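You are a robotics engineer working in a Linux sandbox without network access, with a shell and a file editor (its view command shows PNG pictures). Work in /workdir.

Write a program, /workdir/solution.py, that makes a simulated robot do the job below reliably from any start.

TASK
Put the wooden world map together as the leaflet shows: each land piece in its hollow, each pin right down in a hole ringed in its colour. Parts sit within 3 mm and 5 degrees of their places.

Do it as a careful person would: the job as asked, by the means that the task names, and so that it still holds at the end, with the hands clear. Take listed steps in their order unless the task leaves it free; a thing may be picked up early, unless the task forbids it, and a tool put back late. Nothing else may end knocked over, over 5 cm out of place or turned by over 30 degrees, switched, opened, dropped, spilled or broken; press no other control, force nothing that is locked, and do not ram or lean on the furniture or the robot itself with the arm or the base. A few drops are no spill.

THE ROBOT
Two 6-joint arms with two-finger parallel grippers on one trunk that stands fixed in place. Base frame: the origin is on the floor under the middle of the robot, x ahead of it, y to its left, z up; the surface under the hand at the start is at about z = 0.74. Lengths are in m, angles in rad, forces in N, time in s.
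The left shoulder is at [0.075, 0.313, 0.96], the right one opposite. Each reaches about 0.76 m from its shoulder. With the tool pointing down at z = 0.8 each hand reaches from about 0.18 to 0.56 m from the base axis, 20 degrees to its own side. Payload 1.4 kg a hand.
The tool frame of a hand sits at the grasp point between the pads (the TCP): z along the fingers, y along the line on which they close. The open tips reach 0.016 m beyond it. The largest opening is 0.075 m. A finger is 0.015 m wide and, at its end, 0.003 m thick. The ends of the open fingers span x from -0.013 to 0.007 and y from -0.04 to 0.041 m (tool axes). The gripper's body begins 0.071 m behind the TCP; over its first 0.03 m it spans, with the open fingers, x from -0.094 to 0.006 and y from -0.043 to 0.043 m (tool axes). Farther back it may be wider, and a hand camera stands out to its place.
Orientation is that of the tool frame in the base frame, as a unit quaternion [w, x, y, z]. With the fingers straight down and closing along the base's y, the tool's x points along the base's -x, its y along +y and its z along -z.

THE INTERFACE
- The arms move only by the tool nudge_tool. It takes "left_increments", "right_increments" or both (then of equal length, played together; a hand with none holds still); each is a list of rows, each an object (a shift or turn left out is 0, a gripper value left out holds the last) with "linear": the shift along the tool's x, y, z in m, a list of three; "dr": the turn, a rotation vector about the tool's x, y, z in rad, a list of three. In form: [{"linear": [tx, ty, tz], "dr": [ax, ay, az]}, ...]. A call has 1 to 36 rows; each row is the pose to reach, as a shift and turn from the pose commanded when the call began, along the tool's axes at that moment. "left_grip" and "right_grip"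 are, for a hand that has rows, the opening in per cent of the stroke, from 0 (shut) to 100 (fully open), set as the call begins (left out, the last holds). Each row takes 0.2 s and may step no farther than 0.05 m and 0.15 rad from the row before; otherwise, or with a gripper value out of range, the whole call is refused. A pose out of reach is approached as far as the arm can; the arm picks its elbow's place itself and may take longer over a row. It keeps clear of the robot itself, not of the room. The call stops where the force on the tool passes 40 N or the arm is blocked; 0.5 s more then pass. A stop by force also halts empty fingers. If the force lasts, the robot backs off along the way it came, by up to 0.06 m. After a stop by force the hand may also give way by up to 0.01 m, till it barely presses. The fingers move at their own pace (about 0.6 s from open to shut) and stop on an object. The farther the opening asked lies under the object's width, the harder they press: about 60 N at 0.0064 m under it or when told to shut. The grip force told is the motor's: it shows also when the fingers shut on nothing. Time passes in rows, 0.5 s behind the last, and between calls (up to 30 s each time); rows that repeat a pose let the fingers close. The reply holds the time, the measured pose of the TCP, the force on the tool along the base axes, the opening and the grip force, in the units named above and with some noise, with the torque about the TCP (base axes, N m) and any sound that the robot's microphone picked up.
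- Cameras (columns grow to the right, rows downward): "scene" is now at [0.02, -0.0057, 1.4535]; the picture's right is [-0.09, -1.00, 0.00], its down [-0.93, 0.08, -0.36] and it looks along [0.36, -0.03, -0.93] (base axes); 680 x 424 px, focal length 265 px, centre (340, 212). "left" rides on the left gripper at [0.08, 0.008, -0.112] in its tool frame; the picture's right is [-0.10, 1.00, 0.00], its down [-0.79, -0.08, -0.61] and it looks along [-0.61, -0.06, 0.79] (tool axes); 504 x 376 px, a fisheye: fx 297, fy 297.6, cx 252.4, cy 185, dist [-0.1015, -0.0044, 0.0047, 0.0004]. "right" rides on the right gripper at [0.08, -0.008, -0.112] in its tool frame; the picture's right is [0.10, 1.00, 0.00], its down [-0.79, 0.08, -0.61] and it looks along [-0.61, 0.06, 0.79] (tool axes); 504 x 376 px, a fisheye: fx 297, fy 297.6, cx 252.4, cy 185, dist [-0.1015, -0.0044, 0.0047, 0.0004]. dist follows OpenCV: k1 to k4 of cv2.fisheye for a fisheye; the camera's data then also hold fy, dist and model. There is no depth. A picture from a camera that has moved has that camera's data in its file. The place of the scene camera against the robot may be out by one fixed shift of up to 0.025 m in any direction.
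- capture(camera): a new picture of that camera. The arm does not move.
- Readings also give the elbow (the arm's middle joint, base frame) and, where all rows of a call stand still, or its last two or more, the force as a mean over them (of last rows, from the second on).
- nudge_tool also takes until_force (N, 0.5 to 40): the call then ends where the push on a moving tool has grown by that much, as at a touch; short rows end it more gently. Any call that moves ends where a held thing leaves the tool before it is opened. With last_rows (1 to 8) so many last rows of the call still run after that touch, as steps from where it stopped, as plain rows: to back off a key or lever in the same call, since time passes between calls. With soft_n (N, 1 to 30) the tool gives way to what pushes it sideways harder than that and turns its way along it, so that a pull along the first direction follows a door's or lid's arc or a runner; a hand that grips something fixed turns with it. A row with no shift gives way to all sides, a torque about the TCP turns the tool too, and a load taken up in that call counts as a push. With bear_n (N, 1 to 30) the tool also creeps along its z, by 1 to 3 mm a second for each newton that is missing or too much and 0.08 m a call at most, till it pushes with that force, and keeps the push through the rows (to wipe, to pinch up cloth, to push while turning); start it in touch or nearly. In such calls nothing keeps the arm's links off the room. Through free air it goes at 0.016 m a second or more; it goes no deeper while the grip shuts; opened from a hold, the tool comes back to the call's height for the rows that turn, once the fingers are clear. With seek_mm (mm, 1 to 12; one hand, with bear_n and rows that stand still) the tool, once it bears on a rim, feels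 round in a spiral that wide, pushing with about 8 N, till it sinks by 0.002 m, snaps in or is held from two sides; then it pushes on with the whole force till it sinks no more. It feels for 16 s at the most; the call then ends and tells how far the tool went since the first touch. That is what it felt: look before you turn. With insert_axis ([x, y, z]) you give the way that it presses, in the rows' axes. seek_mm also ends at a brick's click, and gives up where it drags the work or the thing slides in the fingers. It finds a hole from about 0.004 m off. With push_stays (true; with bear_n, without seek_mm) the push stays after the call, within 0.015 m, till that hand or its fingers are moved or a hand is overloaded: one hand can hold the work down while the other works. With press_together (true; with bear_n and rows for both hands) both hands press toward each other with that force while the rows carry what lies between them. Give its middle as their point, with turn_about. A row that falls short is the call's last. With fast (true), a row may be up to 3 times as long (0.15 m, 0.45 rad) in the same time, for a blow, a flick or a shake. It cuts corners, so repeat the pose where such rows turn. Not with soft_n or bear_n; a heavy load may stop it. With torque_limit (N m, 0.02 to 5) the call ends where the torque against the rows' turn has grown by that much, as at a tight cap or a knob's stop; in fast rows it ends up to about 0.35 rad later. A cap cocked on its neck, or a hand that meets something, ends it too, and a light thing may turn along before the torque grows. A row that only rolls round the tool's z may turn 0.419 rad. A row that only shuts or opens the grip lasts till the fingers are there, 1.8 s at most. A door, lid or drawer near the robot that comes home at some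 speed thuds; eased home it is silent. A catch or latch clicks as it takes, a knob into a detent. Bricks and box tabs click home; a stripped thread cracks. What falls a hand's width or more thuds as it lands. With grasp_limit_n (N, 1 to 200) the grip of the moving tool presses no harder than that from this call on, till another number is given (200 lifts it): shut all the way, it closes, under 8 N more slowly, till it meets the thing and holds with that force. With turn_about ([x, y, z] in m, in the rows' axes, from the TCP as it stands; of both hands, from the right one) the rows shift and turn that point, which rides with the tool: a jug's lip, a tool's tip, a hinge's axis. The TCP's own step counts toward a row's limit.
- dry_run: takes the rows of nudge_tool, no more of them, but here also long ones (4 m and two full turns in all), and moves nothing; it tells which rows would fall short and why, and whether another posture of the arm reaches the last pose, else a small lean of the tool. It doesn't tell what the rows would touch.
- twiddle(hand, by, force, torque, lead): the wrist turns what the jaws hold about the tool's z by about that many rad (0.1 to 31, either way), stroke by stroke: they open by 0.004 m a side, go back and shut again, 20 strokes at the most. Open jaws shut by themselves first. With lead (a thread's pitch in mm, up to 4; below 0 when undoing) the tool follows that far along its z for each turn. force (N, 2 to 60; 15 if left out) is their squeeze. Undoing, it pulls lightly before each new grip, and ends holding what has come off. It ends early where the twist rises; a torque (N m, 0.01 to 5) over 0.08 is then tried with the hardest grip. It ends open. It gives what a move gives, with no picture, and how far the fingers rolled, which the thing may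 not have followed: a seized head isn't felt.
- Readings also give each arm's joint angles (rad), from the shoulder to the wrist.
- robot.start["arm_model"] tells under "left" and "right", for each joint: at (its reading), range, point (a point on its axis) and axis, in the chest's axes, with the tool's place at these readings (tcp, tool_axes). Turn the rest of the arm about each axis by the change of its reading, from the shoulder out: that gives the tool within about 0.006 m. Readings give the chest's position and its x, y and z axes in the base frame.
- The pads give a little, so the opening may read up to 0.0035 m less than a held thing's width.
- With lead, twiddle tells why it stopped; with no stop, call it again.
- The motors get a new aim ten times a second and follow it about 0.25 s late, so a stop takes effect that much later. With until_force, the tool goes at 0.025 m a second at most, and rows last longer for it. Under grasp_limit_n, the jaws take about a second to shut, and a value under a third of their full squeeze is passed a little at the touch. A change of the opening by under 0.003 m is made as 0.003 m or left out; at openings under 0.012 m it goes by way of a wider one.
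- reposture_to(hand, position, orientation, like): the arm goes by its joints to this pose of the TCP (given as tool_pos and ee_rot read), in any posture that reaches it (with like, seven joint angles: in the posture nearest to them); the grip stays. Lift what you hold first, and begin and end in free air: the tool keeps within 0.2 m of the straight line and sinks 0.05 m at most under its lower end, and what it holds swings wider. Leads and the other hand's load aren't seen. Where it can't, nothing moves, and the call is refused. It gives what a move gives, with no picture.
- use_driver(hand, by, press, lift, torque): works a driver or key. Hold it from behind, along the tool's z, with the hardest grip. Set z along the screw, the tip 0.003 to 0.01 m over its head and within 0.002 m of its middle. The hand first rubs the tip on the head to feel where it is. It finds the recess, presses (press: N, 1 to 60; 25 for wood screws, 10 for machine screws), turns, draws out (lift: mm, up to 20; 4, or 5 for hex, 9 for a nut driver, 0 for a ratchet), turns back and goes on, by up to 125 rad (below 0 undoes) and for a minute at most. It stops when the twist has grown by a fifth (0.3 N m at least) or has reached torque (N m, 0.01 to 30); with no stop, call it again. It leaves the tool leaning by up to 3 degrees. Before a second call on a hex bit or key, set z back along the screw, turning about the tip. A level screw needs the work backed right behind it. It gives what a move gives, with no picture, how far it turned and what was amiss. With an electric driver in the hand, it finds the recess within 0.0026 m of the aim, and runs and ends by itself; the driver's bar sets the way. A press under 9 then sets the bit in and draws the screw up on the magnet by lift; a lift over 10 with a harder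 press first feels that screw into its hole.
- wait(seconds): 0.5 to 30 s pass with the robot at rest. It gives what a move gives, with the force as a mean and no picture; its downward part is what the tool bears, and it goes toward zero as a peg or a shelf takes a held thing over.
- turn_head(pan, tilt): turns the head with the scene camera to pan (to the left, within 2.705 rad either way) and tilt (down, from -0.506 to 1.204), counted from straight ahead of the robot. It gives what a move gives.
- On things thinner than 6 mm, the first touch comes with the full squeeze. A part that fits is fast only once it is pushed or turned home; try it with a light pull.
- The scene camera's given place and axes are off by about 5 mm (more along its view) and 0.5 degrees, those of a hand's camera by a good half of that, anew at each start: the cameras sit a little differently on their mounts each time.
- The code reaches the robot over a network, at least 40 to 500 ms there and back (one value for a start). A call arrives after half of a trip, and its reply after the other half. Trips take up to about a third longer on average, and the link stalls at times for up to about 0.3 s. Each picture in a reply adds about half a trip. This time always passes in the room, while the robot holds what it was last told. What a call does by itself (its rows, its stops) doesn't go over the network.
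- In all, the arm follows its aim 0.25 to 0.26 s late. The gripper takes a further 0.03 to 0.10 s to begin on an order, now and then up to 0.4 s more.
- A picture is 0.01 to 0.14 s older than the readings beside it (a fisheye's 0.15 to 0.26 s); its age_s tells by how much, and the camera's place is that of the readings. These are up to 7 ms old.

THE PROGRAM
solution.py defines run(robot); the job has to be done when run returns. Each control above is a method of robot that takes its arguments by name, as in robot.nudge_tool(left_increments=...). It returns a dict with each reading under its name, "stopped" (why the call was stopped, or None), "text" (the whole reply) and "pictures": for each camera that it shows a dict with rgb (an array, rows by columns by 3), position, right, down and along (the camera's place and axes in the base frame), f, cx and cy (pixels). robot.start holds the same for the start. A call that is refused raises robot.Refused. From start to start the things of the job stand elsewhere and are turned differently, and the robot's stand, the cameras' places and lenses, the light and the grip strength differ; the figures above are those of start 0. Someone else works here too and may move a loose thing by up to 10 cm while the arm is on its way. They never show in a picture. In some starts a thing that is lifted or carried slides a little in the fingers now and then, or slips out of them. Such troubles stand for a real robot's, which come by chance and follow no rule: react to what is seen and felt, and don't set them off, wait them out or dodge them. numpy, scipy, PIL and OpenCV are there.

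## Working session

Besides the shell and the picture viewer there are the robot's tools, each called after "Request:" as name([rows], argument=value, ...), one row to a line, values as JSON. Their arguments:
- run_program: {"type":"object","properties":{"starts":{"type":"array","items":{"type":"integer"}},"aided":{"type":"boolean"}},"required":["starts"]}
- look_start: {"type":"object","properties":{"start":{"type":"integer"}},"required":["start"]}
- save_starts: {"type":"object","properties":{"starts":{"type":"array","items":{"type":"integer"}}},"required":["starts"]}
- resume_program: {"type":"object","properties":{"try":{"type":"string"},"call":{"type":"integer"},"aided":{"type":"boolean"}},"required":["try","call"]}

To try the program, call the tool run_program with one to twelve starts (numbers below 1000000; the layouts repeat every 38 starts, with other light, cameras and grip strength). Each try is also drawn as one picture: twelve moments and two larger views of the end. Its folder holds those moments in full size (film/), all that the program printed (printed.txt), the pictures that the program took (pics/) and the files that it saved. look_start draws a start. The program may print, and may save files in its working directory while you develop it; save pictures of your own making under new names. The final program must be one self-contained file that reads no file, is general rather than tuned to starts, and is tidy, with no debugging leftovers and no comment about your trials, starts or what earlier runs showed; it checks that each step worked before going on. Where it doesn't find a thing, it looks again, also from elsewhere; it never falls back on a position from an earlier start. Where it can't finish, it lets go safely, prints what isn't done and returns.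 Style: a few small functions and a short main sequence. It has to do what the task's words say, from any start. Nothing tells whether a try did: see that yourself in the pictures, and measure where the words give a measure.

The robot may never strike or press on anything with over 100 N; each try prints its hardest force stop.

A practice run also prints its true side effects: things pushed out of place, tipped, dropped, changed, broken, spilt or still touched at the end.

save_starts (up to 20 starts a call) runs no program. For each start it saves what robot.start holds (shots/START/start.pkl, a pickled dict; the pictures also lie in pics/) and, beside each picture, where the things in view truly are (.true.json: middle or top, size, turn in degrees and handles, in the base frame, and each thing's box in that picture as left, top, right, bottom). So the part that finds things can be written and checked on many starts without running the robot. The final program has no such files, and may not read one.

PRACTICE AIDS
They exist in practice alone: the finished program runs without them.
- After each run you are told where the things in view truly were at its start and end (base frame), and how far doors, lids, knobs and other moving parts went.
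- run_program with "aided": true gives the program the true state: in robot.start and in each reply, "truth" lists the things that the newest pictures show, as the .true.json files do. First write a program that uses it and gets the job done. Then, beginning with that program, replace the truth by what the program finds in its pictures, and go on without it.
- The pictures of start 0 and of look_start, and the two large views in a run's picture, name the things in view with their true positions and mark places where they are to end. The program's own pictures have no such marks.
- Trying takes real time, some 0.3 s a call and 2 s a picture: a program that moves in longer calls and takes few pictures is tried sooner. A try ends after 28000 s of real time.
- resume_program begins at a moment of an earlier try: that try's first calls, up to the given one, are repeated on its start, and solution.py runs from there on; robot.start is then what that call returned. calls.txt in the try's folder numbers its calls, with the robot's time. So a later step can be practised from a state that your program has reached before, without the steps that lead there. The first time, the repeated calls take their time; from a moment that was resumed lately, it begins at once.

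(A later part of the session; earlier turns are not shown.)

```bash
cd /workdir && diff <(cat final_054.py) solution.py | head -300
```

```text
266c266
<         self.colour, self.tints = colour, [PIN_TINTS[colour]]
---
>         self.colour, self.tints, self.last_hole = colour, [PIN_TINTS[colour]], None
617,619c617,619
<     leaning = [0.002, 0.002, 0.002, 0.25, 0.25, 0.005, 3], WIDE_SEARCH
<     for search in [(spread, spans)] + [leaning] * may_lean:
<         found, share = fit_near(view, pin, pose, *search)
---
>     leaning = pin.pose, [0.002, 0.002, 0.002, 0.25, 0.25, 0.005, 3], WIDE_SEARCH
>     for search in [(pose, spread, spans)] + [leaning] * may_lean:
>         found, share = fit_near(view, pin, *search)
636a637,651
> def agreement(view, pin, pose):
>     """How well a pin's outline in a picture agrees with a pose."""
>     found, share = view.fit(pin.edges, pose, [0.0005] * 3 + [0.005] * 3 + [0.5], (3, 2))
>     return share - 50 * norm((found - pose)[:3, 3])
> 
> 
> def find_stuck_pin(pin, sightings):
>     """How a pin stands with its point in a hole, from pictures each with the hole's pose; None if it doesn't."""
>     height, roll, pitch = np.mgrid[0.002:0.011:0.002, -0.64:0.65:0.08, -0.64:0.65:0.08].reshape(3, -1)
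>     offsets = (turn('x', roll) @ turn('y', pitch) @ shift(z=height))[np.hypot(roll, pitch) < 75 * height]
>     scores = [np.mean([agreement(view, pin, pose @ offset) for view, pose in sightings]) for offset in offsets]
>     best = offsets[np.argmax(scores)]
>     return best if max(scores) > 0.65 and any(view.shows_colour(pin, pose @ best) for view, pose in sightings) else None
> 
> 
1133a1149,1151
>     def stands_high(self, part):
>         return part.within in self.holes and part.offset[2, 3] > NEARLY_DOWN
> 
1343c1361
<             self.count_pins(view, thing)
---
>             self.count_pins(view)
1346,1348c1364,1366
<     def count_pins(self, view, slab):
<         """Notes which pin stands in which hole of the holder or of a piece. One found in a piece has to be pressed."""
<         for hole in slab.holes:
---
>     def count_pins(self, view):
>         """Notes which pin stands in which hole of the holder."""
>         for hole in self.holder.holes:
1352c1370
<             if known is not None and slab is self.holder and not view.shows_colour(known, hole.pose):
---
>             if known is not None and not view.shows_colour(known, hole.pose):
1355,1357c1373,1374
<                 missing = pin.pose is None and hole.colour in (pin.colour, None)
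<                 if missing and self.part_in(hole) is None and view.shows_colour(pin, hole.pose):
<                     pin.put(hole.pose @ shift(z=0.002 if hole.colour else 0), hole)
---
>                 if pin.pose is None and self.part_in(hole) is None and view.shows_colour(pin, hole.pose):
>                     pin.put(hole.pose, hole)
1382c1399
<         return any(self.check(view, part) for view in views)
---
>         return any(self.check(view, part) for view in views) and (not self.stands_high(part) or self.is_stuck(part))
1393a1411,1420
>     def is_stuck(self, pin):
>         """Looks from three sides whether a pin stands high or askew in the hole of the map that it was last set in."""
>         hole = pin.last_hole
>         views = self.views_of(hole.pose[:3, 3], 3, SIDE_LOOK) if hole and hole.is_in(self.board) else ()
>         sightings = [(view, hole.pose) for view in views if self.refresh(view, hole)]
>         offset = find_stuck_pin(pin, sightings) if len(sightings) > 1 else None
>         if offset is not None:
>             pin.put(hole.pose @ offset, hole)
>         return offset is not None
> 
1396c1423
<         if isinstance(thing.within, Place) and self.confirm(thing):
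---
>         if isinstance(thing.within, Place) and self.confirm(thing) or thing in self.pins and self.is_stuck(thing):
1558c1585,1586
<     lower(arm, pin, target, [hole.depth + 0.003])
---
>     pin.last_hole, near = hole, hole.depth + 0.005
>     lower(arm, pin, target, [near])
1560c1588,1590
<     rim = hole.depth + np.clip(hole.depth + 0.003 - off[2], -0.007, 0.003)
---
>     if off[2] < hole.depth - 0.0015 and norm(off[:2]) < 0.003 and push_in(work, arm, pin, hole, off[2], forces):
>         return
>     rim = hole.depth + np.clip(near - off[2], -0.007, 0.003)
1564c1594
<         lower(arm, pin, target, (hole.depth + 0.01, rim - 0.001, rim - 0.005), forces[0] / 6)
---
>         lower(arm, pin, target, (near + 0.007, rim - 0.001, rim - 0.005), forces[0] / 6)
1571c1601
<             lower(arm, pin, target, (hole.depth + 0.01, hole.depth + 0.003))
---
>             lower(arm, pin, target, (near + 0.007, near))
1575a1606,1613
> def push_on(work, arm, pin, hole):
>     """Sets a held pin that is part way in upright, turning it about its point, and pushes it in."""
>     point = apply(pin.pose, pin.marks)[0]
>     upright = from_twist([*point, *np.cross(pin.pose[:3, 2], [0, 0, 1])]) @ shift(*-point) @ arm.tool
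>     arm.go([arm.aim + arm.joints_for(upright) - arm.joints], 0.003)
>     return push_in(work, arm, pin, hole, min(misfit(pin, hole.pose)[0, 2], 0.009), PIN_PUSHES)
> 
> 
1606c1644
<     if part_way_in and push_in(work, arm, part, goal, min(misfit(part, goal.pose)[0, 2], 0.009), PIN_PUSHES):
---
>     if part_way_in and push_on(work, arm, part, goal):
1641c1679
<         if part.within in work.holes and part.offset[2, 3] > NEARLY_DOWN:
---
>         if work.stands_high(part):
1643c1681
<     if part.within in work.holes and part.offset[2, 3] > NEARLY_DOWN:
---
>     if work.stands_high(part):
1749d1786
<                 work.count_pins(view, piece)
```

```bash
cd /workdir && cp solution.py final_066.py && cp -r src src_v15 && ls runs | tail -3; for s in 769 767 768 777 780 782 784 786 787 794 761 772; do echo -n "$s:$((s%38)) "; done
```

```text
063_start731
064_start731
065_start731
769:9 767:7 768:8 777:17 780:20 782:22 784:24 786:26 787:27 794:34 761:1 772:12 
```

Request:
run_program(starts=[769,767,768,777,780,782,784,786,787,794,761,772])

```text
start 769: the program ran to its end; ended at 1444 s after 606 calls; force stops 0; side effects: none; picture: runs/066_start769/film.png
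truly, at the start (base frame, m): map board middle [0.362, -0.128, 0.749], turned -93.0 degrees; north america piece middle [0.244, 0.256, 0.756], turned -93.0 degrees; south america piece middle [0.333, 0.38, 0.747], turned -101.0 degrees; greenland piece middle [0.405, 0.214, 0.747], turned 130.0 degrees; africa piece middle [0.364, -0.435, 0.756], turned -76.0 degrees; europe piece middle [0.546, -0.539, 0.747], turned -155.0 degrees; asia piece middle [0.229, -0.484, 0.756], turned -92.0 degrees; australia piece middle [0.533, -0.451, 0.747], turned -116.0 degrees; blue map pin middle [0.518, 0.252, 0.761], turned -82.0 degrees; green map pin middle [0.523, 0.216, 0.761], turned -82.0 degrees; red map pin middle [0.528, 0.181, 0.761], turned -82.0 degrees; yellow map pin middle [0.509, 0.148, 0.746], turned 6.0 degrees; blue map pin middle [0.554, 0.257, 0.761], turned -82.0 degrees; green map pin middle [0.559, 0.221, 0.761], turned -82.0 degrees; yellow map pin middle [0.569, 0.15, 0.761], turned -82.0 degrees; map leaflet middle [0.637, -0.143, 0.873], turned -98.0 degrees
truly, at the end (base frame, m): map board middle [0.362, -0.128, 0.749], turned -93.0 degrees; north america piece middle [0.409, 0.009, 0.77], turned -93.0 degrees; south america piece middle [0.316, -0.05, 0.761], turned -93.0 degrees; greenland piece middle [0.449, -0.072, 0.761], turned -93.0 degrees; africa piece middle [0.343, -0.14, 0.77], turned -93.0 degrees; europe piece middle [0.42, -0.153, 0.761], turned -93.0 degrees; asia piece middle [0.398, -0.249, 0.77], turned -93.0 degrees; australia piece middle [0.299, -0.276, 0.761], turned -93.0 degrees; blue map pin middle [0.403, -0.021, 0.771], turned -152.0 degrees; green map pin middle [0.328, -0.051, 0.771], turned -122.0 degrees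; red map pin middle [0.406, 0.011, 0.771], turned -133.0 degrees; yellow map pin middle [0.317, -0.15, 0.771], turned -147.0 degrees; blue map pin middle [0.3, -0.276, 0.771], turned -144.0 degrees; green map pin middle [0.383, -0.252, 0.771], turned -133.0 degrees; red map pin middle [0.421, -0.168, 0.771], turned -123.0 degrees; yellow map pin middle [0.379, -0.212, 0.771], turned -124.0 degrees
The map is complete.

start 767: the program ran to its end; ended at 1403 s after 595 calls; force stops 0; side effects: none; picture: runs/066_start767/film.png
truly, at the start (base frame, m): map board middle [0.374, -0.057, 0.749], turned -94.0 degrees; north america piece middle [0.311, 0.27, 0.756], turned -92.0 degrees; south america piece middle [0.435, 0.315, 0.747], turned -82.0 degrees; greenland piece middle [0.46, 0.23, 0.747], turned -18.0 degrees; africa piece middle [0.44, -0.436, 0.756], turned 77.0 degrees; europe piece middle [0.306, -0.572, 0.747], turned 14.0 degrees; asia piece middle [0.259, -0.423, 0.756], turned -101.0 degrees; australia piece middle [0.564, -0.355, 0.747], turned 0.0 degrees; blue map pin middle [0.566, 0.309, 0.761], turned -103.0 degrees; green map pin middle [0.558, 0.274, 0.761], turned -103.0 degrees; red map pin middle [0.55, 0.239, 0.761], turned -103.0 degrees; yellow map pin middle [0.542, 0.204, 0.761], turned -103.0 degrees; blue map pin middle [0.601, 0.301, 0.761], turned -103.0 degrees; green map pin middle [0.593, 0.266, 0.761], turned -103.0 degrees; map leaflet middle [0.738, 0.003, 0.873], turned -95.0 degrees
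truly, at the end (base frame, m): map board middle [0.374, -0.057, 0.749], turned -94.0 degrees; north america piece middle [0.424, 0.079, 0.77], turned -94.0 degrees; south america piece middle [0.33, 0.021, 0.761], turned -94.0 degrees; greenland piece middle [0.462, -0.003, 0.761], turned -95.0 degrees; africa piece middle [0.355, -0.068, 0.77], turned -94.0 degrees; europe piece middle [0.431, -0.083, 0.761], turned -94.0 degrees; asia piece middle [0.407, -0.179, 0.77], turned -94.0 degrees; australia piece middle [0.308, -0.203, 0.761], turned -95.0 degrees; blue map pin middle [0.309, -0.204, 0.771], turned -165.0 degrees; green map pin middle [0.392, -0.181, 0.771], turned -155.0 degrees; red map pin middle [0.432, -0.098, 0.771], turned -144.0 degrees; yellow map pin middle [0.389, -0.142, 0.771], turned -145.0 degrees; blue map pin middle [0.417, 0.05, 0.771], turned -134.0 degrees; green map pin middle [0.342, 0.02, 0.771], turned -145.0 degrees; red map pin middle [0.42, 0.081, 0.771], turned -24.0 degrees; yellow map pin middle [0.329, -0.077, 0.771], turned 27.0 degrees
The map is complete.

start 768: the program ran to its end; ended at 1425 s after 607 calls; force stops 0; side effects: none; picture: runs/066_start768/film.png
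truly, at the start (base frame, m): map board middle [0.38, -0.101, 0.749], turned -82.0 degrees; north america piece middle [0.227, 0.218, 0.756], turned -71.0 degrees; south america piece middle [0.355, 0.431, 0.747], turned 122.0 degrees; greenland piece middle [0.364, 0.212, 0.747], turned 115.0 degrees; africa piece middle [0.435, -0.409, 0.756], turned 77.0 degrees; europe piece middle [0.482, -0.523, 0.747], turned -88.0 degrees; asia piece middle [0.299, -0.5, 0.756], turned -81.0 degrees; australia piece middle [0.577, -0.444, 0.747], turned 12.0 degrees; blue map pin middle [0.358, 0.287, 0.746], turned 3.0 degrees; green map pin middle [0.539, 0.242, 0.761], turned -85.0 degrees; red map pin middle [0.542, 0.206, 0.761], turned -85.0 degrees; blue map pin middle [0.572, 0.281, 0.761], turned -85.0 degrees; green map pin middle [0.575, 0.245, 0.761], turned -85.0 degrees; red map pin middle [0.578, 0.209, 0.761], turned -85.0 degrees
truly, at the end (base frame, m): map board middle [0.38, -0.101, 0.749], turned -82.0 degrees; north america piece middle [0.401, 0.041, 0.77], turned -82.0 degrees; south america piece middle [0.32, -0.033, 0.761], turned -82.0 degrees; greenland piece middle [0.455, -0.031, 0.761], turned -82.0 degrees; africa piece middle [0.363, -0.116, 0.77], turned -83.0 degrees; europe piece middle [0.441, -0.116, 0.761], turned -83.0 degrees; asia piece middle [0.436, -0.214, 0.77], turned -83.0 degrees; australia piece middle [0.343, -0.257, 0.761], turned -82.0 degrees; blue map pin middle [0.4, 0.011, 0.771], turned 91.0 degrees; green map pin middle [0.333, -0.031, 0.771], turned -42.0 degrees; red map pin middle [0.398, 0.042, 0.771], turned 5.0 degrees; yellow map pin middle [0.339, -0.13, 0.771], turned -123.0 degrees; blue map pin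 middle [0.344, -0.258, 0.771], turned -143.0 degrees; yellow map pin middle [0.411, -0.181, 0.771], turned -124.0 degrees
The map is complete.

start 777: the program ran to its end; ended at 1381 s after 626 calls; force stops 0; side effects: none; picture: runs/066_start777/film.png
truly, at the start (base frame, m): map board middle [0.325, -0.067, 0.749], turned -89.0 degrees; north america piece middle [0.23, 0.274, 0.756], turned -91.0 degrees; south america piece middle [0.405, 0.411, 0.747], turned -38.0 degrees; greenland piece middle [0.336, 0.238, 0.747], turned -49.0 degrees; africa piece middle [0.351, -0.38, 0.756], turned -85.0 degrees; europe piece middle [0.294, -0.529, 0.747], turned -134.0 degrees; asia piece middle [0.187, -0.447, 0.756], turned -97.0 degrees; australia piece middle [0.51, -0.387, 0.747], turned -80.0 degrees; blue map pin middle [0.409, 0.301, 0.746], turned -38.0 degrees; green map pin middle [0.487, 0.277, 0.761], turned -96.0 degrees; red map pin middle [0.484, 0.241, 0.761], turned -96.0 degrees; yellow map pin middle [0.437, 0.202, 0.746], turned 96.0 degrees; blue map pin middle [0.527, 0.309, 0.761], turned -96.0 degrees; green map pin middle [0.523, 0.273, 0.761], turned -96.0 degrees; red map pin middle [0.519, 0.238, 0.761], turned -96.0 degrees; yellow map pin middle [0.516, 0.202, 0.761], turned -96.0 degrees
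truly, at the end (base frame, m): map board middle [0.325, -0.067, 0.749], turned -89.0 degrees; north america piece middle [0.361, 0.072, 0.77], turned -89.0 degrees; south america piece middle [0.272, 0.007, 0.761], turned -89.0 degrees; greenland piece middle [0.406, -0.005, 0.761], turned -89.0 degrees; africa piece middle [0.306, -0.08, 0.77], turned -89.0 degrees; europe piece middle [0.383, -0.088, 0.761], turned -89.0 degrees; asia piece middle [0.368, -0.185, 0.77], turned -89.0 degrees; australia piece middle [0.271, -0.218, 0.761], turned -89.0 degrees; blue map pin middle [0.357, 0.042, 0.771], turned -29.0 degrees; green map pin middle [0.353, -0.188, 0.771], turned -150.0 degrees; red map pin middle [0.384, -0.102, 0.771], turned -29.0 degrees; yellow map pin middle [0.281, -0.091, 0.771], turned 176.0 degrees; blue map pin middle [0.272, -0.219, 0.771], turned -170.0 degrees; green map pin middle [0.285, 0.007, 0.771], turned -140.0 degrees; red map pin middle [0.358, 0.074, 0.771], turned -129.0 degrees; yellow map pin middle [0.347, -0.15, 0.771], turned -139.0 degrees
The map is complete.

start 780: the program ran to its end; ended at 1495 s after 706 calls; force stops 0; side effects: none; picture: runs/066_start780/film.png
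truly, at the start (base frame, m): map board middle [0.396, 0.017, 0.749], turned -91.0 degrees; north america piece middle [0.223, 0.339, 0.756], turned -86.0 degrees; south america piece middle [0.34, 0.5, 0.747], turned -22.0 degrees; greenland piece middle [0.327, 0.336, 0.747], turned -83.0 degrees; africa piece middle [0.502, -0.275, 0.756], turned -78.0 degrees; europe piece middle [0.526, -0.447, 0.747], turned 111.0 degrees; asia piece middle [0.294, -0.371, 0.756], turned -89.0 degrees; australia piece middle [0.643, -0.367, 0.747], turned -100.0 degrees; blue map pin middle [0.564, 0.346, 0.761], turned -84.0 degrees; green map pin middle [0.567, 0.31, 0.761], turned -84.0 degrees; red map pin middle [0.571, 0.274, 0.761], turned -84.0 degrees; yellow map pin middle [0.429, 0.311, 0.746], turned -148.0 degrees; blue map pin middle [0.6, 0.349, 0.761], turned -84.0 degrees; green map pin middle [0.603, 0.313, 0.761], turned -84.0 degrees; red map pin middle [0.607, 0.278, 0.761], turned -84.0 degrees; yellow map pin middle [0.412, 0.375, 0.746], turned -18.0 degrees
truly, at the end (base frame, m): map board middle [0.397, 0.017, 0.749], turned -91.0 degrees; north america piece middle [0.439, 0.155, 0.77], turned -90.0 degrees; south america piece middle [0.348, 0.092, 0.761], turned -91.0 degrees; greenland piece middle [0.481, 0.075, 0.761], turned -91.0 degrees; africa piece middle [0.379, 0.004, 0.77], turned -91.0 degrees; europe piece middle [0.455, -0.007, 0.761], turned -91.0 degrees; asia piece middle [0.435, -0.104, 0.77], turned -91.0 degrees; australia piece middle [0.338, -0.133, 0.761], turned -90.0 degrees; blue map pin middle [0.434, 0.125, 0.771], turned -40.0 degrees; green map pin middle [0.36, 0.092, 0.771], turned -41.0 degrees; red map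 pin middle [0.436, 0.156, 0.771], turned -10.0 degrees; yellow map pin middle [0.353, -0.007, 0.771], turned -61.0 degrees; blue map pin middle [0.339, -0.133, 0.771], turned -149.0 degrees; green map pin middle [0.42, -0.107, 0.771], turned -141.0 degrees; red map pin middle [0.456, -0.021, 0.771], turned -121.0 degrees; yellow map pin middle [0.415, -0.068, 0.771], turned 177.0 degrees
The map is complete.

start 782: the program ran to its end; ended at 1267 s after 578 calls; force stops 0; side effects: none; picture: runs/066_start782/film.png
truly, at the start (base frame, m): map board middle [0.311, -0.039, 0.749], turned -92.0 degrees; north america piece middle [0.226, 0.319, 0.756], turned -99.0 degrees; south america piece middle [0.294, 0.461, 0.747], turned 78.0 degrees; greenland piece middle [0.362, 0.283, 0.747], turned 159.0 degrees; africa piece middle [0.375, -0.361, 0.756], turned -81.0 degrees; europe piece middle [0.494, -0.54, 0.747], turned 105.0 degrees; asia piece middle [0.229, -0.451, 0.756], turned -88.0 degrees; australia piece middle [0.581, -0.341, 0.747], turned -102.0 degrees; blue map pin middle [0.465, 0.347, 0.761], turned -100.0 degrees; green map pin middle [0.459, 0.311, 0.761], turned -100.0 degrees; red map pin middle [0.453, 0.276, 0.761], turned -100.0 degrees; yellow map pin middle [0.407, 0.261, 0.746], turned -32.0 degrees; blue map pin middle [0.501, 0.341, 0.761], turned -100.0 degrees; green map pin middle [0.495, 0.305, 0.761], turned -100.0 degrees; red map pin middle [0.489, 0.27, 0.761], turned -100.0 degrees; yellow map pin middle [0.483, 0.234, 0.761], turned -100.0 degrees
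truly, at the end (base frame, m): map board middle [0.311, -0.039, 0.749], turned -92.0 degrees; north america piece middle [0.356, 0.098, 0.77], turned -92.0 degrees; south america piece middle [0.263, 0.038, 0.761], turned -92.0 degrees; greenland piece middle [0.397, 0.017, 0.761], turned -92.0 degrees; africa piece middle [0.293, -0.051, 0.77], turned -92.0 degrees; europe piece middle [0.369, -0.064, 0.761], turned -92.0 degrees; asia piece middle [0.348, -0.16, 0.77], turned -92.0 degrees; australia piece middle [0.25, -0.187, 0.761], turned -92.0 degrees; blue map pin middle [0.35, 0.068, 0.771], turned -143.0 degrees; green map pin middle [0.276, 0.037, 0.771], turned -153.0 degrees; red map pin middle [0.353, 0.1, 0.771], turned -133.0 degrees; yellow map pin middle [0.267, -0.061, 0.771], turned -132.0 degrees; blue map pin middle [0.251, -0.188, 0.771], turned 179.0 degrees; green map pin middle [0.333, -0.163, 0.771], turned -152.0 degrees; yellow map pin middle [0.328, -0.124, 0.771], turned 108.0 degrees
The map is complete.

start 784: the program ran to its end; ended at 1644 s after 682 calls; force stops 1, the hardest at 40 N; side effects: none; picture: runs/066_start784/film.png
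truly, at the start (base frame, m): map board middle [0.428, 0.043, 0.749], turned -85.0 degrees; north america piece middle [0.298, 0.351, 0.756], turned -70.0 degrees; south america piece middle [0.557, 0.54, 0.747], turned -115.0 degrees; greenland piece middle [0.445, 0.32, 0.747], turned -152.0 degrees; africa piece middle [0.553, -0.269, 0.756], turned -78.0 degrees; europe piece middle [0.529, -0.376, 0.747], turned -179.0 degrees; asia piece middle [0.369, -0.366, 0.756], turned -97.0 degrees; australia piece middle [0.635, -0.059, 0.747], turned -30.0 degrees; blue map pin middle [0.443, 0.377, 0.746], turned 174.0 degrees; green map pin middle [0.561, 0.354, 0.761], turned -88.0 degrees; red map pin middle [0.562, 0.318, 0.761], turned -88.0 degrees; yellow map pin middle [0.564, 0.282, 0.761], turned -88.0 degrees; blue map pin middle [0.596, 0.391, 0.761], turned -88.0 degrees; green map pin middle [0.597, 0.355, 0.761], turned -88.0 degrees; red map pin middle [0.598, 0.319, 0.761], turned -88.0 degrees; yellow map pin middle [0.599, 0.283, 0.761], turned -88.0 degrees
truly, at the end (base frame, m): map board middle [0.428, 0.043, 0.749], turned -85.0 degrees; north america piece middle [0.457, 0.184, 0.77], turned -85.0 degrees; south america piece middle [0.372, 0.114, 0.761], turned -86.0 degrees; greenland piece middle [0.506, 0.11, 0.761], turned -86.0 degrees; africa piece middle [0.411, 0.029, 0.77], turned -85.0 degrees; europe piece middle [0.488, 0.025, 0.761], turned -85.0 degrees; asia piece middle [0.478, -0.073, 0.77], turned -85.0 degrees; australia piece middle [0.384, -0.112, 0.761], turned -85.0 degrees; blue map pin middle [0.455, 0.154, 0.771], turned 150.0 degrees; green map pin middle [0.385, 0.115, 0.771], turned -35.0 degrees; red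 map pin middle [0.454, 0.185, 0.771], turned -15.0 degrees; yellow map pin middle [0.387, 0.016, 0.771], turned -36.0 degrees; blue map pin middle [0.385, -0.112, 0.771], turned -147.0 degrees; green map pin middle [0.463, -0.077, 0.771], turned -136.0 degrees; red map pin middle [0.49, 0.011, 0.771], turned -125.0 degrees; yellow map pin middle [0.454, -0.039, 0.771], turned -127.0 degrees
The map is complete.

start 786: the program ran to its end; ended at 1603 s after 644 calls; force stops 0; side effects: none; picture: runs/066_start786/film.png
truly, at the start (base frame, m): map board middle [0.312, -0.169, 0.749], turned -89.0 degrees; north america piece middle [0.204, 0.166, 0.756], turned -83.0 degrees; south america piece middle [0.225, 0.302, 0.747], turned 68.0 degrees; greenland piece middle [0.429, 0.116, 0.747], turned -82.0 degrees; africa piece middle [0.389, -0.469, 0.756], turned -90.0 degrees; europe piece middle [0.402, -0.616, 0.747], turned -35.0 degrees; asia piece middle [0.221, -0.523, 0.756], turned -96.0 degrees; australia piece middle [0.511, -0.443, 0.747], turned 175.0 degrees; blue map pin middle [0.393, 0.183, 0.746], turned 57.0 degrees; green map pin middle [0.5, 0.205, 0.761], turned -75.0 degrees; red map pin middle [0.51, 0.171, 0.761], turned -75.0 degrees; yellow map pin middle [0.519, 0.136, 0.761], turned -75.0 degrees; blue map pin middle [0.526, 0.25, 0.761], turned -75.0 degrees; green map pin middle [0.535, 0.215, 0.761], turned -75.0 degrees; red map pin middle [0.545, 0.18, 0.761], turned -75.0 degrees; yellow map pin middle [0.554, 0.145, 0.761], turned -75.0 degrees
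truly, at the end (base frame, m): map board middle [0.312, -0.169, 0.749], turned -89.0 degrees; north america piece middle [0.349, -0.03, 0.77], turned -89.0 degrees; south america piece middle [0.261, -0.095, 0.761], turned -89.0 degrees; greenland piece middle [0.394, -0.109, 0.761], turned -88.0 degrees; africa piece middle [0.293, -0.182, 0.77], turned -89.0 degrees; europe piece middle [0.371, -0.191, 0.761], turned -89.0 degrees; asia piece middle [0.355, -0.288, 0.77], turned -89.0 degrees; australia piece middle [0.258, -0.32, 0.761], turned -89.0 degrees; blue map pin middle [0.345, -0.059, 0.771], turned 124.0 degrees; green map pin middle [0.273, -0.095, 0.771], turned -149.0 degrees; red map pin middle [0.346, -0.028, 0.771], turned -60.0 degrees; yellow map pin middle [0.268, -0.193, 0.771], turned -121.0 degrees; blue map pin middle [0.259, -0.321, 0.771], turned -149.0 degrees; green map pin middle [0.34, -0.291, 0.771], turned -129.0 degrees; red map pin middle [0.372, -0.205, 0.771], turned -119.0 degrees; yellow map pin middle [0.334, -0.253, 0.771], turned -119.0 degrees
The map is complete.

start 787: the program ran to its end; ended at 1770 s after 769 calls; force stops 1, the hardest at 42 N; side effects: none; picture: runs/066_start787/film.png
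truly, at the start (base frame, m): map board middle [0.363, -0.16, 0.749], turned -84.0 degrees; north america piece middle [0.239, 0.196, 0.756], turned -81.0 degrees; south america piece middle [0.267, 0.332, 0.747], turned 103.0 degrees; greenland piece middle [0.378, 0.19, 0.747], turned -77.0 degrees; africa piece middle [0.437, -0.468, 0.756], turned -114.0 degrees; europe piece middle [0.517, -0.667, 0.747], turned 43.0 degrees; asia piece middle [0.29, -0.522, 0.756], turned -90.0 degrees; australia piece middle [0.55, -0.43, 0.747], turned -72.0 degrees; blue map pin middle [0.462, 0.252, 0.761], turned -85.0 degrees; green map pin middle [0.465, 0.216, 0.761], turned -85.0 degrees; red map pin middle [0.468, 0.18, 0.761], turned -85.0 degrees; yellow map pin middle [0.525, 0.059, 0.746], turned -42.0 degrees; blue map pin middle [0.498, 0.255, 0.761], turned -85.0 degrees; green map pin middle [0.501, 0.219, 0.761], turned -85.0 degrees; red map pin middle [0.504, 0.183, 0.761], turned -85.0 degrees; map leaflet middle [0.708, -0.106, 0.873], turned -92.0 degrees
truly, at the end (base frame, m): map board middle [0.363, -0.16, 0.749], turned -84.0 degrees; north america piece middle [0.388, -0.018, 0.77], turned -84.0 degrees; south america piece middle [0.305, -0.09, 0.761], turned -84.0 degrees; greenland piece middle [0.439, -0.091, 0.761], turned -84.0 degrees; africa piece middle [0.345, -0.174, 0.77], turned -84.0 degrees; europe piece middle [0.423, -0.176, 0.761], turned -84.0 degrees; asia piece middle [0.416, -0.274, 0.77], turned -84.0 degrees; australia piece middle [0.322, -0.314, 0.761], turned -84.0 degrees; green map pin middle [0.318, -0.089, 0.771], turned -174.0 degrees; red map pin middle [0.385, -0.017, 0.771], turned -119.0 degrees; yellow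 map pin middle [0.321, -0.187, 0.771], turned 48.0 degrees; blue map pin middle [0.323, -0.315, 0.771], turned -94.0 degrees; green map pin middle [0.401, -0.279, 0.771], turned -136.0 degrees; yellow map pin middle [0.392, -0.241, 0.771], turned 14.0 degrees
The map is complete.

start 794: the program ran to its end; ended at 1481 s after 637 calls; force stops 0; side effects: none; picture: runs/066_start794/film.png
truly, at the start (base frame, m): map board middle [0.44, -0.128, 0.749], turned -91.0 degrees; north america piece middle [0.356, 0.211, 0.756], turned -88.0 degrees; south america piece middle [0.484, 0.325, 0.747], turned -3.0 degrees; greenland piece middle [0.49, 0.222, 0.747], turned 103.0 degrees; africa piece middle [0.422, -0.429, 0.756], turned -84.0 degrees; europe piece middle [0.39, -0.592, 0.747], turned 177.0 degrees; asia piece middle [0.274, -0.516, 0.756], turned -93.0 degrees; australia piece middle [0.486, -0.547, 0.747], turned -167.0 degrees; blue map pin middle [0.593, 0.246, 0.761], turned -96.0 degrees; green map pin middle [0.589, 0.21, 0.761], turned -96.0 degrees; red map pin middle [0.585, 0.174, 0.761], turned -96.0 degrees; yellow map pin middle [0.581, 0.138, 0.761], turned -96.0 degrees; blue map pin middle [0.629, 0.242, 0.761], turned -96.0 degrees; green map pin middle [0.625, 0.206, 0.761], turned -96.0 degrees; red map pin middle [0.621, 0.17, 0.761], turned -96.0 degrees; yellow map pin middle [0.691, 0.173, 0.746], turned -89.0 degrees
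truly, at the end (base frame, m): map board middle [0.44, -0.128, 0.749], turned -91.0 degrees; north america piece middle [0.483, 0.009, 0.77], turned -91.0 degrees; south america piece middle [0.392, -0.052, 0.761], turned -91.0 degrees; greenland piece middle [0.525, -0.07, 0.761], turned -90.0 degrees; africa piece middle [0.42, -0.14, 0.77], turned -91.0 degrees; europe piece middle [0.498, -0.152, 0.761], turned -91.0 degrees; asia piece middle [0.478, -0.249, 0.77], turned -92.0 degrees; australia piece middle [0.38, -0.278, 0.761], turned -92.0 degrees; blue map pin middle [0.381, -0.278, 0.771], turned -151.0 degrees; green map pin middle [0.463, -0.252, 0.771], turned -142.0 degrees; red map pin middle [0.499, -0.167, 0.771], turned -131.0 degrees; yellow map pin middle [0.459, -0.212, 0.771], turned -133.0 degrees; blue map pin middle [0.477, -0.021, 0.771], turned -131.0 degrees; green map pin middle [0.404, -0.052, 0.771], turned -130.0 degrees; red map pin middle [0.479, 0.011, 0.771], turned -110.0 degrees; yellow map pin middle [0.395, -0.151, 0.771], turned 56.0 degrees
The map is complete.

start 761: the program ran to its end; ended at 1227 s after 556 calls; force stops 0; side effects: none; picture: runs/066_start761/film.png
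truly, at the start (base frame, m): map board middle [0.382, -0.115, 0.749], turned -96.0 degrees; north america piece middle [0.375, 0.226, 0.756], turned -100.0 degrees; south america piece middle [0.498, 0.358, 0.747], turned -55.0 degrees; greenland piece middle [0.47, 0.168, 0.747], turned 129.0 degrees; africa piece middle [0.419, -0.442, 0.756], turned -77.0 degrees; europe piece middle [0.488, -0.606, 0.747], turned 161.0 degrees; asia piece middle [0.252, -0.447, 0.756], turned -88.0 degrees; australia piece middle [0.533, -0.443, 0.747], turned 180.0 degrees
truly, at the end (base frame, m): map board middle [0.382, -0.115, 0.749], turned -96.0 degrees; north america piece middle [0.436, 0.019, 0.77], turned -96.0 degrees; south america piece middle [0.34, -0.035, 0.761], turned -96.0 degrees; greenland piece middle [0.472, -0.065, 0.761], turned -96.0 degrees; africa piece middle [0.362, -0.126, 0.77], turned -96.0 degrees; europe piece middle [0.439, -0.144, 0.761], turned -96.0 degrees; asia piece middle [0.41, -0.239, 0.77], turned -96.0 degrees; australia piece middle [0.311, -0.26, 0.761], turned -96.0 degrees; blue map pin middle [0.427, -0.011, 0.771], turned 125.0 degrees; green map pin middle [0.353, -0.036, 0.771], turned 3.0 degrees; red map pin middle [0.432, 0.021, 0.771], turned -86.0 degrees; yellow map pin middle [0.336, -0.134, 0.771], turned -108.0 degrees; blue map pin middle [0.312, -0.26, 0.771], turned -126.0 degrees; green map pin middle [0.395, -0.241, 0.771], turned -115.0 degrees; yellow map pin middle [0.393, -0.201, 0.771], turned -107.0 degrees
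The map is complete.

start 772: the program ran to its end; ended at 1234 s after 550 calls; force stops 1, the hardest at 40 N; side effects: none; picture: runs/066_start772/film.png
truly, at the start (base frame, m): map board middle [0.322, -0.122, 0.749], turned -91.0 degrees; north america piece middle [0.271, 0.207, 0.756], turned -90.0 degrees; south america piece middle [0.298, 0.382, 0.747], turned -101.0 degrees; greenland piece middle [0.427, 0.213, 0.747], turned 34.0 degrees; africa piece middle [0.349, -0.47, 0.756], turned -76.0 degrees; europe piece middle [0.317, -0.641, 0.747], turned -115.0 degrees; asia piece middle [0.186, -0.503, 0.756], turned -100.0 degrees; australia piece middle [0.459, -0.495, 0.747], turned 136.0 degrees; blue map pin middle [0.58, 0.24, 0.761], turned -77.0 degrees; green map pin middle [0.588, 0.205, 0.761], turned -77.0 degrees; red map pin middle [0.596, 0.169, 0.761], turned -77.0 degrees; yellow map pin middle [0.604, 0.134, 0.761], turned -77.0 degrees; blue map pin middle [0.615, 0.248, 0.761], turned -77.0 degrees; green map pin middle [0.623, 0.213, 0.761], turned -77.0 degrees; red map pin middle [0.631, 0.178, 0.761], turned -77.0 degrees; yellow map pin middle [0.639, 0.143, 0.761], turned -77.0 degrees
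truly, at the end (base frame, m): map board middle [0.322, -0.122, 0.749], turned -91.0 degrees; north america piece middle [0.365, 0.015, 0.77], turned -91.0 degrees; south america piece middle [0.273, -0.045, 0.761], turned -91.0 degrees; greenland piece middle [0.407, -0.063, 0.761], turned -91.0 degrees; africa piece middle [0.303, -0.135, 0.77], turned -91.0 degrees; europe piece middle [0.379, -0.145, 0.761], turned -92.0 degrees; asia piece middle [0.36, -0.242, 0.77], turned -91.0 degrees; australia piece middle [0.263, -0.271, 0.761], turned -90.0 degrees; green map pin middle [0.285, -0.046, 0.771], turned -21.0 degrees; red map pin middle [0.362, 0.017, 0.771], turned -101.0 degrees; yellow map pin middle [0.278, -0.145, 0.771], turned -130.0 degrees; blue map pin middle [0.264, -0.271, 0.771], turned -142.0 degrees; green map pin middle [0.345, -0.245, 0.771], turned -132.0 degrees; red map pin middle [0.38, -0.159, 0.771], turned -121.0 degrees; yellow map pin middle [0.34, -0.206, 0.771], turned -120.0 degrees
The map is complete.
```

```bash
cd /workdir && cat tools/last.py && python tools/last.py 066_start768:1 066_start768:3 066_start782:3 066_start787:5 066_start787:3 066_start761:3 066_start772:5 2>&1 | tail -3
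```

```text
"""last.py RUN:k ...  crops of the k-th last picture"""
import sys,glob,cv2,numpy as np
ims=[]
for a in sys.argv[1:]:
    r,k=a.split(':'); f=sorted(glob.glob(f'/workdir/runs/{r}/pics/*.png'),key=lambda f:int(f.split('/')[-1].split('_')[0]))[-int(k)]
    im=cv2.resize(cv2.imread(f)[20:200,150:350][::-1,::-1],None,fx=1.6,fy=1.6,interpolation=cv2.INTER_CUBIC); cv2.putText(im,a[-9:],(3,14),0,0.5,(0,255,255)); ims.append(im)
while len(ims)%4: ims.append(0*ims[0])
cv2.imwrite('/workdir/v/m.png',np.vstack([np.hstack(ims[i:i+4]) for i in range(0,len(ims),4)]))
```

View /workdir/v/m.png

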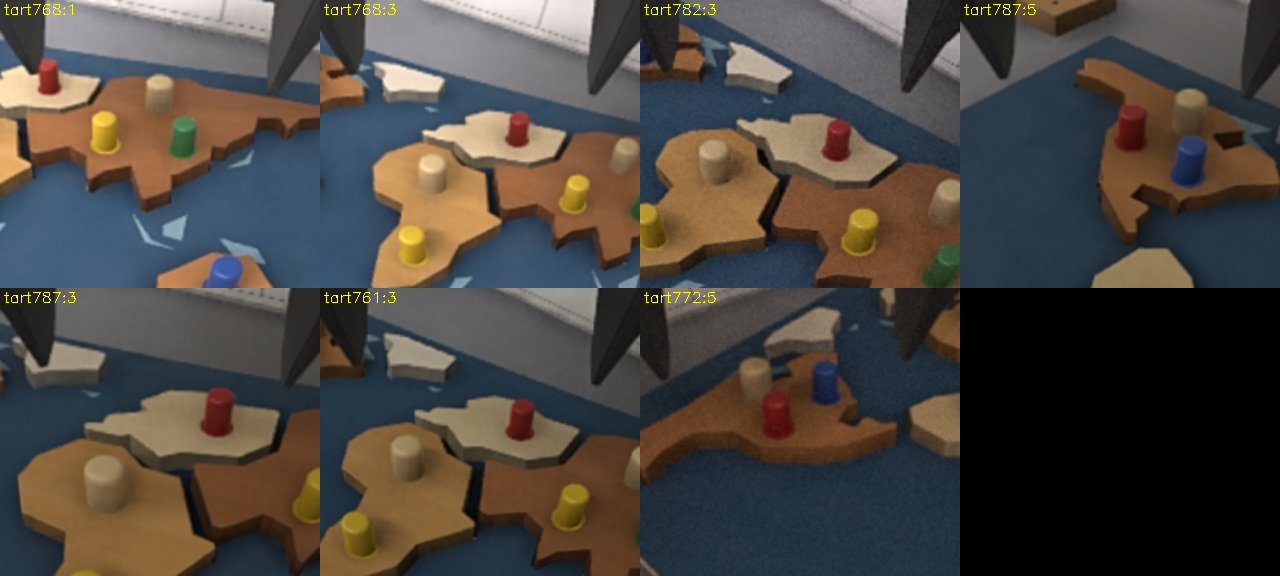

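```bash
cd /workdir && for r in runs/066_*; do echo "$r: $(cat $r/printed.txt | tr '\n' '|' | cut -c1-200)"; done; grep -h -n -i "stop" runs/066_start784/calls.txt | head -5
```

```text
runs/066_start761: The map is complete.|
runs/066_start767: The map is complete.|
runs/066_start768: The map is complete.|
runs/066_start769: The map is complete.|
runs/066_start772: The map is complete.|
runs/066_start777: The map is complete.|
runs/066_start780: The map is complete.|
runs/066_start782: The map is complete.|
runs/066_start784: The map is complete.|
runs/066_start786: The map is complete.|
runs/066_start787: The map is complete.|
runs/066_start794: The map is complete.|
```

Request:
save_starts(starts=[769,767,768,777,780,782,784,786,787,794,761,772])

```text
shots/769: start.pkl, pics/000_scene.true.json, pics/000_right.true.json, pics/000_left.true.json
shots/767: start.pkl, pics/000_scene.true.json, pics/000_right.true.json, pics/000_left.true.json
shots/768: start.pkl, pics/000_scene.true.json, pics/000_right.true.json, pics/000_left.true.json
shots/777: start.pkl, pics/000_scene.true.json, pics/000_right.true.json, pics/000_left.true.json
shots/780: start.pkl, pics/000_scene.true.json, pics/000_right.true.json, pics/000_left.true.json
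shots/782: start.pkl, pics/000_scene.true.json, pics/000_right.true.json, pics/000_left.true.json
shots/784: start.pkl, pics/000_scene.true.json, pics/000_right.true.json, pics/000_left.true.json
shots/786: start.pkl, pics/000_scene.true.json, pics/000_right.true.json, pics/000_left.true.json
shots/787: start.pkl, pics/000_scene.true.json, pics/000_right.true.json, pics/000_left.true.json
shots/794: start.pkl, pics/000_scene.true.json, pics/000_right.true.json, pics/000_left.true.json
shots/761: start.pkl, pics/000_scene.true.json, pics/000_right.true.json, pics/000_left.true.json
shots/772: start.pkl, pics/000_scene.true.json, pics/000_right.true.json, pics/000_left.true.json
```

```bash
cd /workdir && cat tools/t_again.py; head -5 runs/066_start784/calls.txt | cut -c1-250; ls runs/066_start784
```

```text
"""t_again.py RUN UPTO [SRC]: follows a final-build run through its pictures (poses from their files); saves states.pkl"""
import sys,re,os; sys.path.insert(0,'/workdir/tools')
import lib
from lib import *
if len(sys.argv)>3:
    for _f in sorted(glob.glob('/workdir/%s/[a-z]_*.py'%sys.argv[3])): exec(compile(open(_f).read(),_f,'exec'),vars(lib))
    from lib import *
name=sys.argv[1]; start=pickle.load(open('/workdir/shots/%s/start.pkl'%name.split('start')[1],'rb'))
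files=pics_of(name)[3:]; caps=[int(l.split()[0]) for l in open(f'/workdir/runs/{name}/calls.txt') if 'capture' in l]; assert len(files)==len(caps)
class Stop(BaseException): pass
W=[0]; STATES={}
class Mock:
    class Refused(Exception): pass
    def __init__(s): s.start=start; s.pose={}; s.width={}; s.k=0
    def reply(s):
        r=dict(text='',stopped=None,time_s=0)
        for n,p in s.pose.items():
            r[n+'_tool_pos']=p[:3,3].tolist(); r[n+'_ee_rot']=np.roll(Rotation.from_matrix(p[:3,:3]).as_quat(),1).tolist(); r[n+'_width']=s.width[n]; r[n+'_joint angles']=[0]*7
        return r
    def nudge_tool(s,**k):
        for n in s.pose:
            rows=k.get(n+'_increments')
            if rows:
                s.pose[n]=s.pose[n]@from_twist(rows[-1]['linear']+rows[-1]['dr'])
                if n+'_grip' in k: s.width[n]=max(k[n+'_grip']*0.00075,W[0])
        return s.reply()
    def dry_run(s,**k): return dict(text='every row is in reach')
    def reposture_to(s,**k): return s.reply()
    turn_head=reposture_to
    def capture(s,camera):
        if s.k>=len(files) or caps[s.k]>int(sys.argv[2]) or camera not in files[s.k]: print('END at',caps[s.k-1],camera); raise Stop()
        s.k+=1; return dict(pictures={camera:load_pic(files[s.k-1])})
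r=Mock(); w=Workplace(r)
for a in w.arms: r.pose[a.name]=forward(a.base,a.aim); r.width[a.name]=a.opening; a.mount0=a.mount
def snapshot():
    things,places=[w.board,w.holder,w.leaflet,*w.pieces,*w.pins],[*(p.hollow for p in w.pieces),*w.holes,*w.holder.holes,*w.arms,None]
    return dict(things=[(t.offset,places.index(t.within)) for t in things],arms=[{k:v for k,v in vars(a).items() if k!='robot'} for a in w.arms],work=dict(head_error=w.head_error,head_doubt=w.head_doubt,not_table=w.not_table),unparked=[w.arms.index(a) for a in w.unparked],cameras={c:{a:b for a,b in p.items() if a!='rgb'} for c,p in start['pictures'].items()})
_look=Arm.look
def look(a):
    if r.k<len(files) and a.name in files[r.k]:
        a.joints=backward(a.base,View(load_pic(files[r.k])).pose@inv(a.mount0)); STATES[caps[r.k]]=snapshot()
    return _look(a)
Arm.look=look
_shut=lib.shut_on
WID={int(k):float(v)/1000 for k,v in (x.split(':') for x in os.environ.get('WID','').split())}
def shut(arm,part,width):
    W[0]=WID.get(caps[r.k-1],width-0.0016)
    try: _shut(arm,part,width)
    finally: W[0]=0
lib.shut_on=shut
_td=Arm.touch_down
def td(a,tool): _td(a,tool); a.go([a.joints_for(shift(z=-0.0014)@tool)],0.01)
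Arm.touch_down=td
lib.ft=lambda a:''
lib.note=lambda *a:print('   [%d p%s t0]'%(caps[r.k-1],os.path.basename(files[r.k-1])[:3]),*a)
lib.Workplace=lambda robot:w
try: lib.run(r)
except Stop: pass
pickle.dump(STATES,open(f'/workdir/runs/{name}/states.pkl','wb'))
1 5.1 s nudge_tool
2 11.8 s nudge_tool
3 13.2 s turn_head
4 13.6 s capture
5 25.6 s nudge_tool
calls.txt
film
film.png
pics
printed.txt
solution.py
```

```bash
cd /workdir && mkdir -p v/rep && (for s in 784 787 772 780 786 794 777 769 767 768 782 761; do echo $s; done | OMP_NUM_THREADS=1 xargs -P2 -I{} sh -c 'timeout 900 python tools/t_again.py 066_start{} 9999 > v/rep/{}.txt 2>&1'); for s in 784 787 772 780 786 794 777 769 767 768 782 761; do echo "== $s"; grep "SETBACK\|END at\|complete" v/rep/$s.txt | cut -c1-160 | head -12; done
```

```text
== 784
   [162 p195 t0] SETBACK the hollow is not to be seen
   [174 p208 t0] SETBACK the Australia can't be put into the hollow as it is held
END at 183 scene
== 787
END at 144 right
== 772
END at 467 left
== 780
   [137 p166 t0] SETBACK the North America has slipped in the fingers
   [144 p173 t0] SETBACK the North America is no longer where it was
END at 150 scene
== 786
END at 64 left
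== 794
   [109 p134 t0] SETBACK the South America is no longer where it was
END at 381 left
== 777
   [192 p226 t0] SETBACK the Africa has slipped in the fingers
   [198 p232 t0] SETBACK the Africa is no longer where it was
END at 207 scene
== 769
The map is complete.
== 767
   [408 p457 t0] SETBACK the hole in pin holder is not to be seen
END at 408 right
== 768
   [79 p101 t0] SETBACK the South America is no longer where it was
The map is complete.
== 782
The map is complete.
== 761
The map is complete.
```

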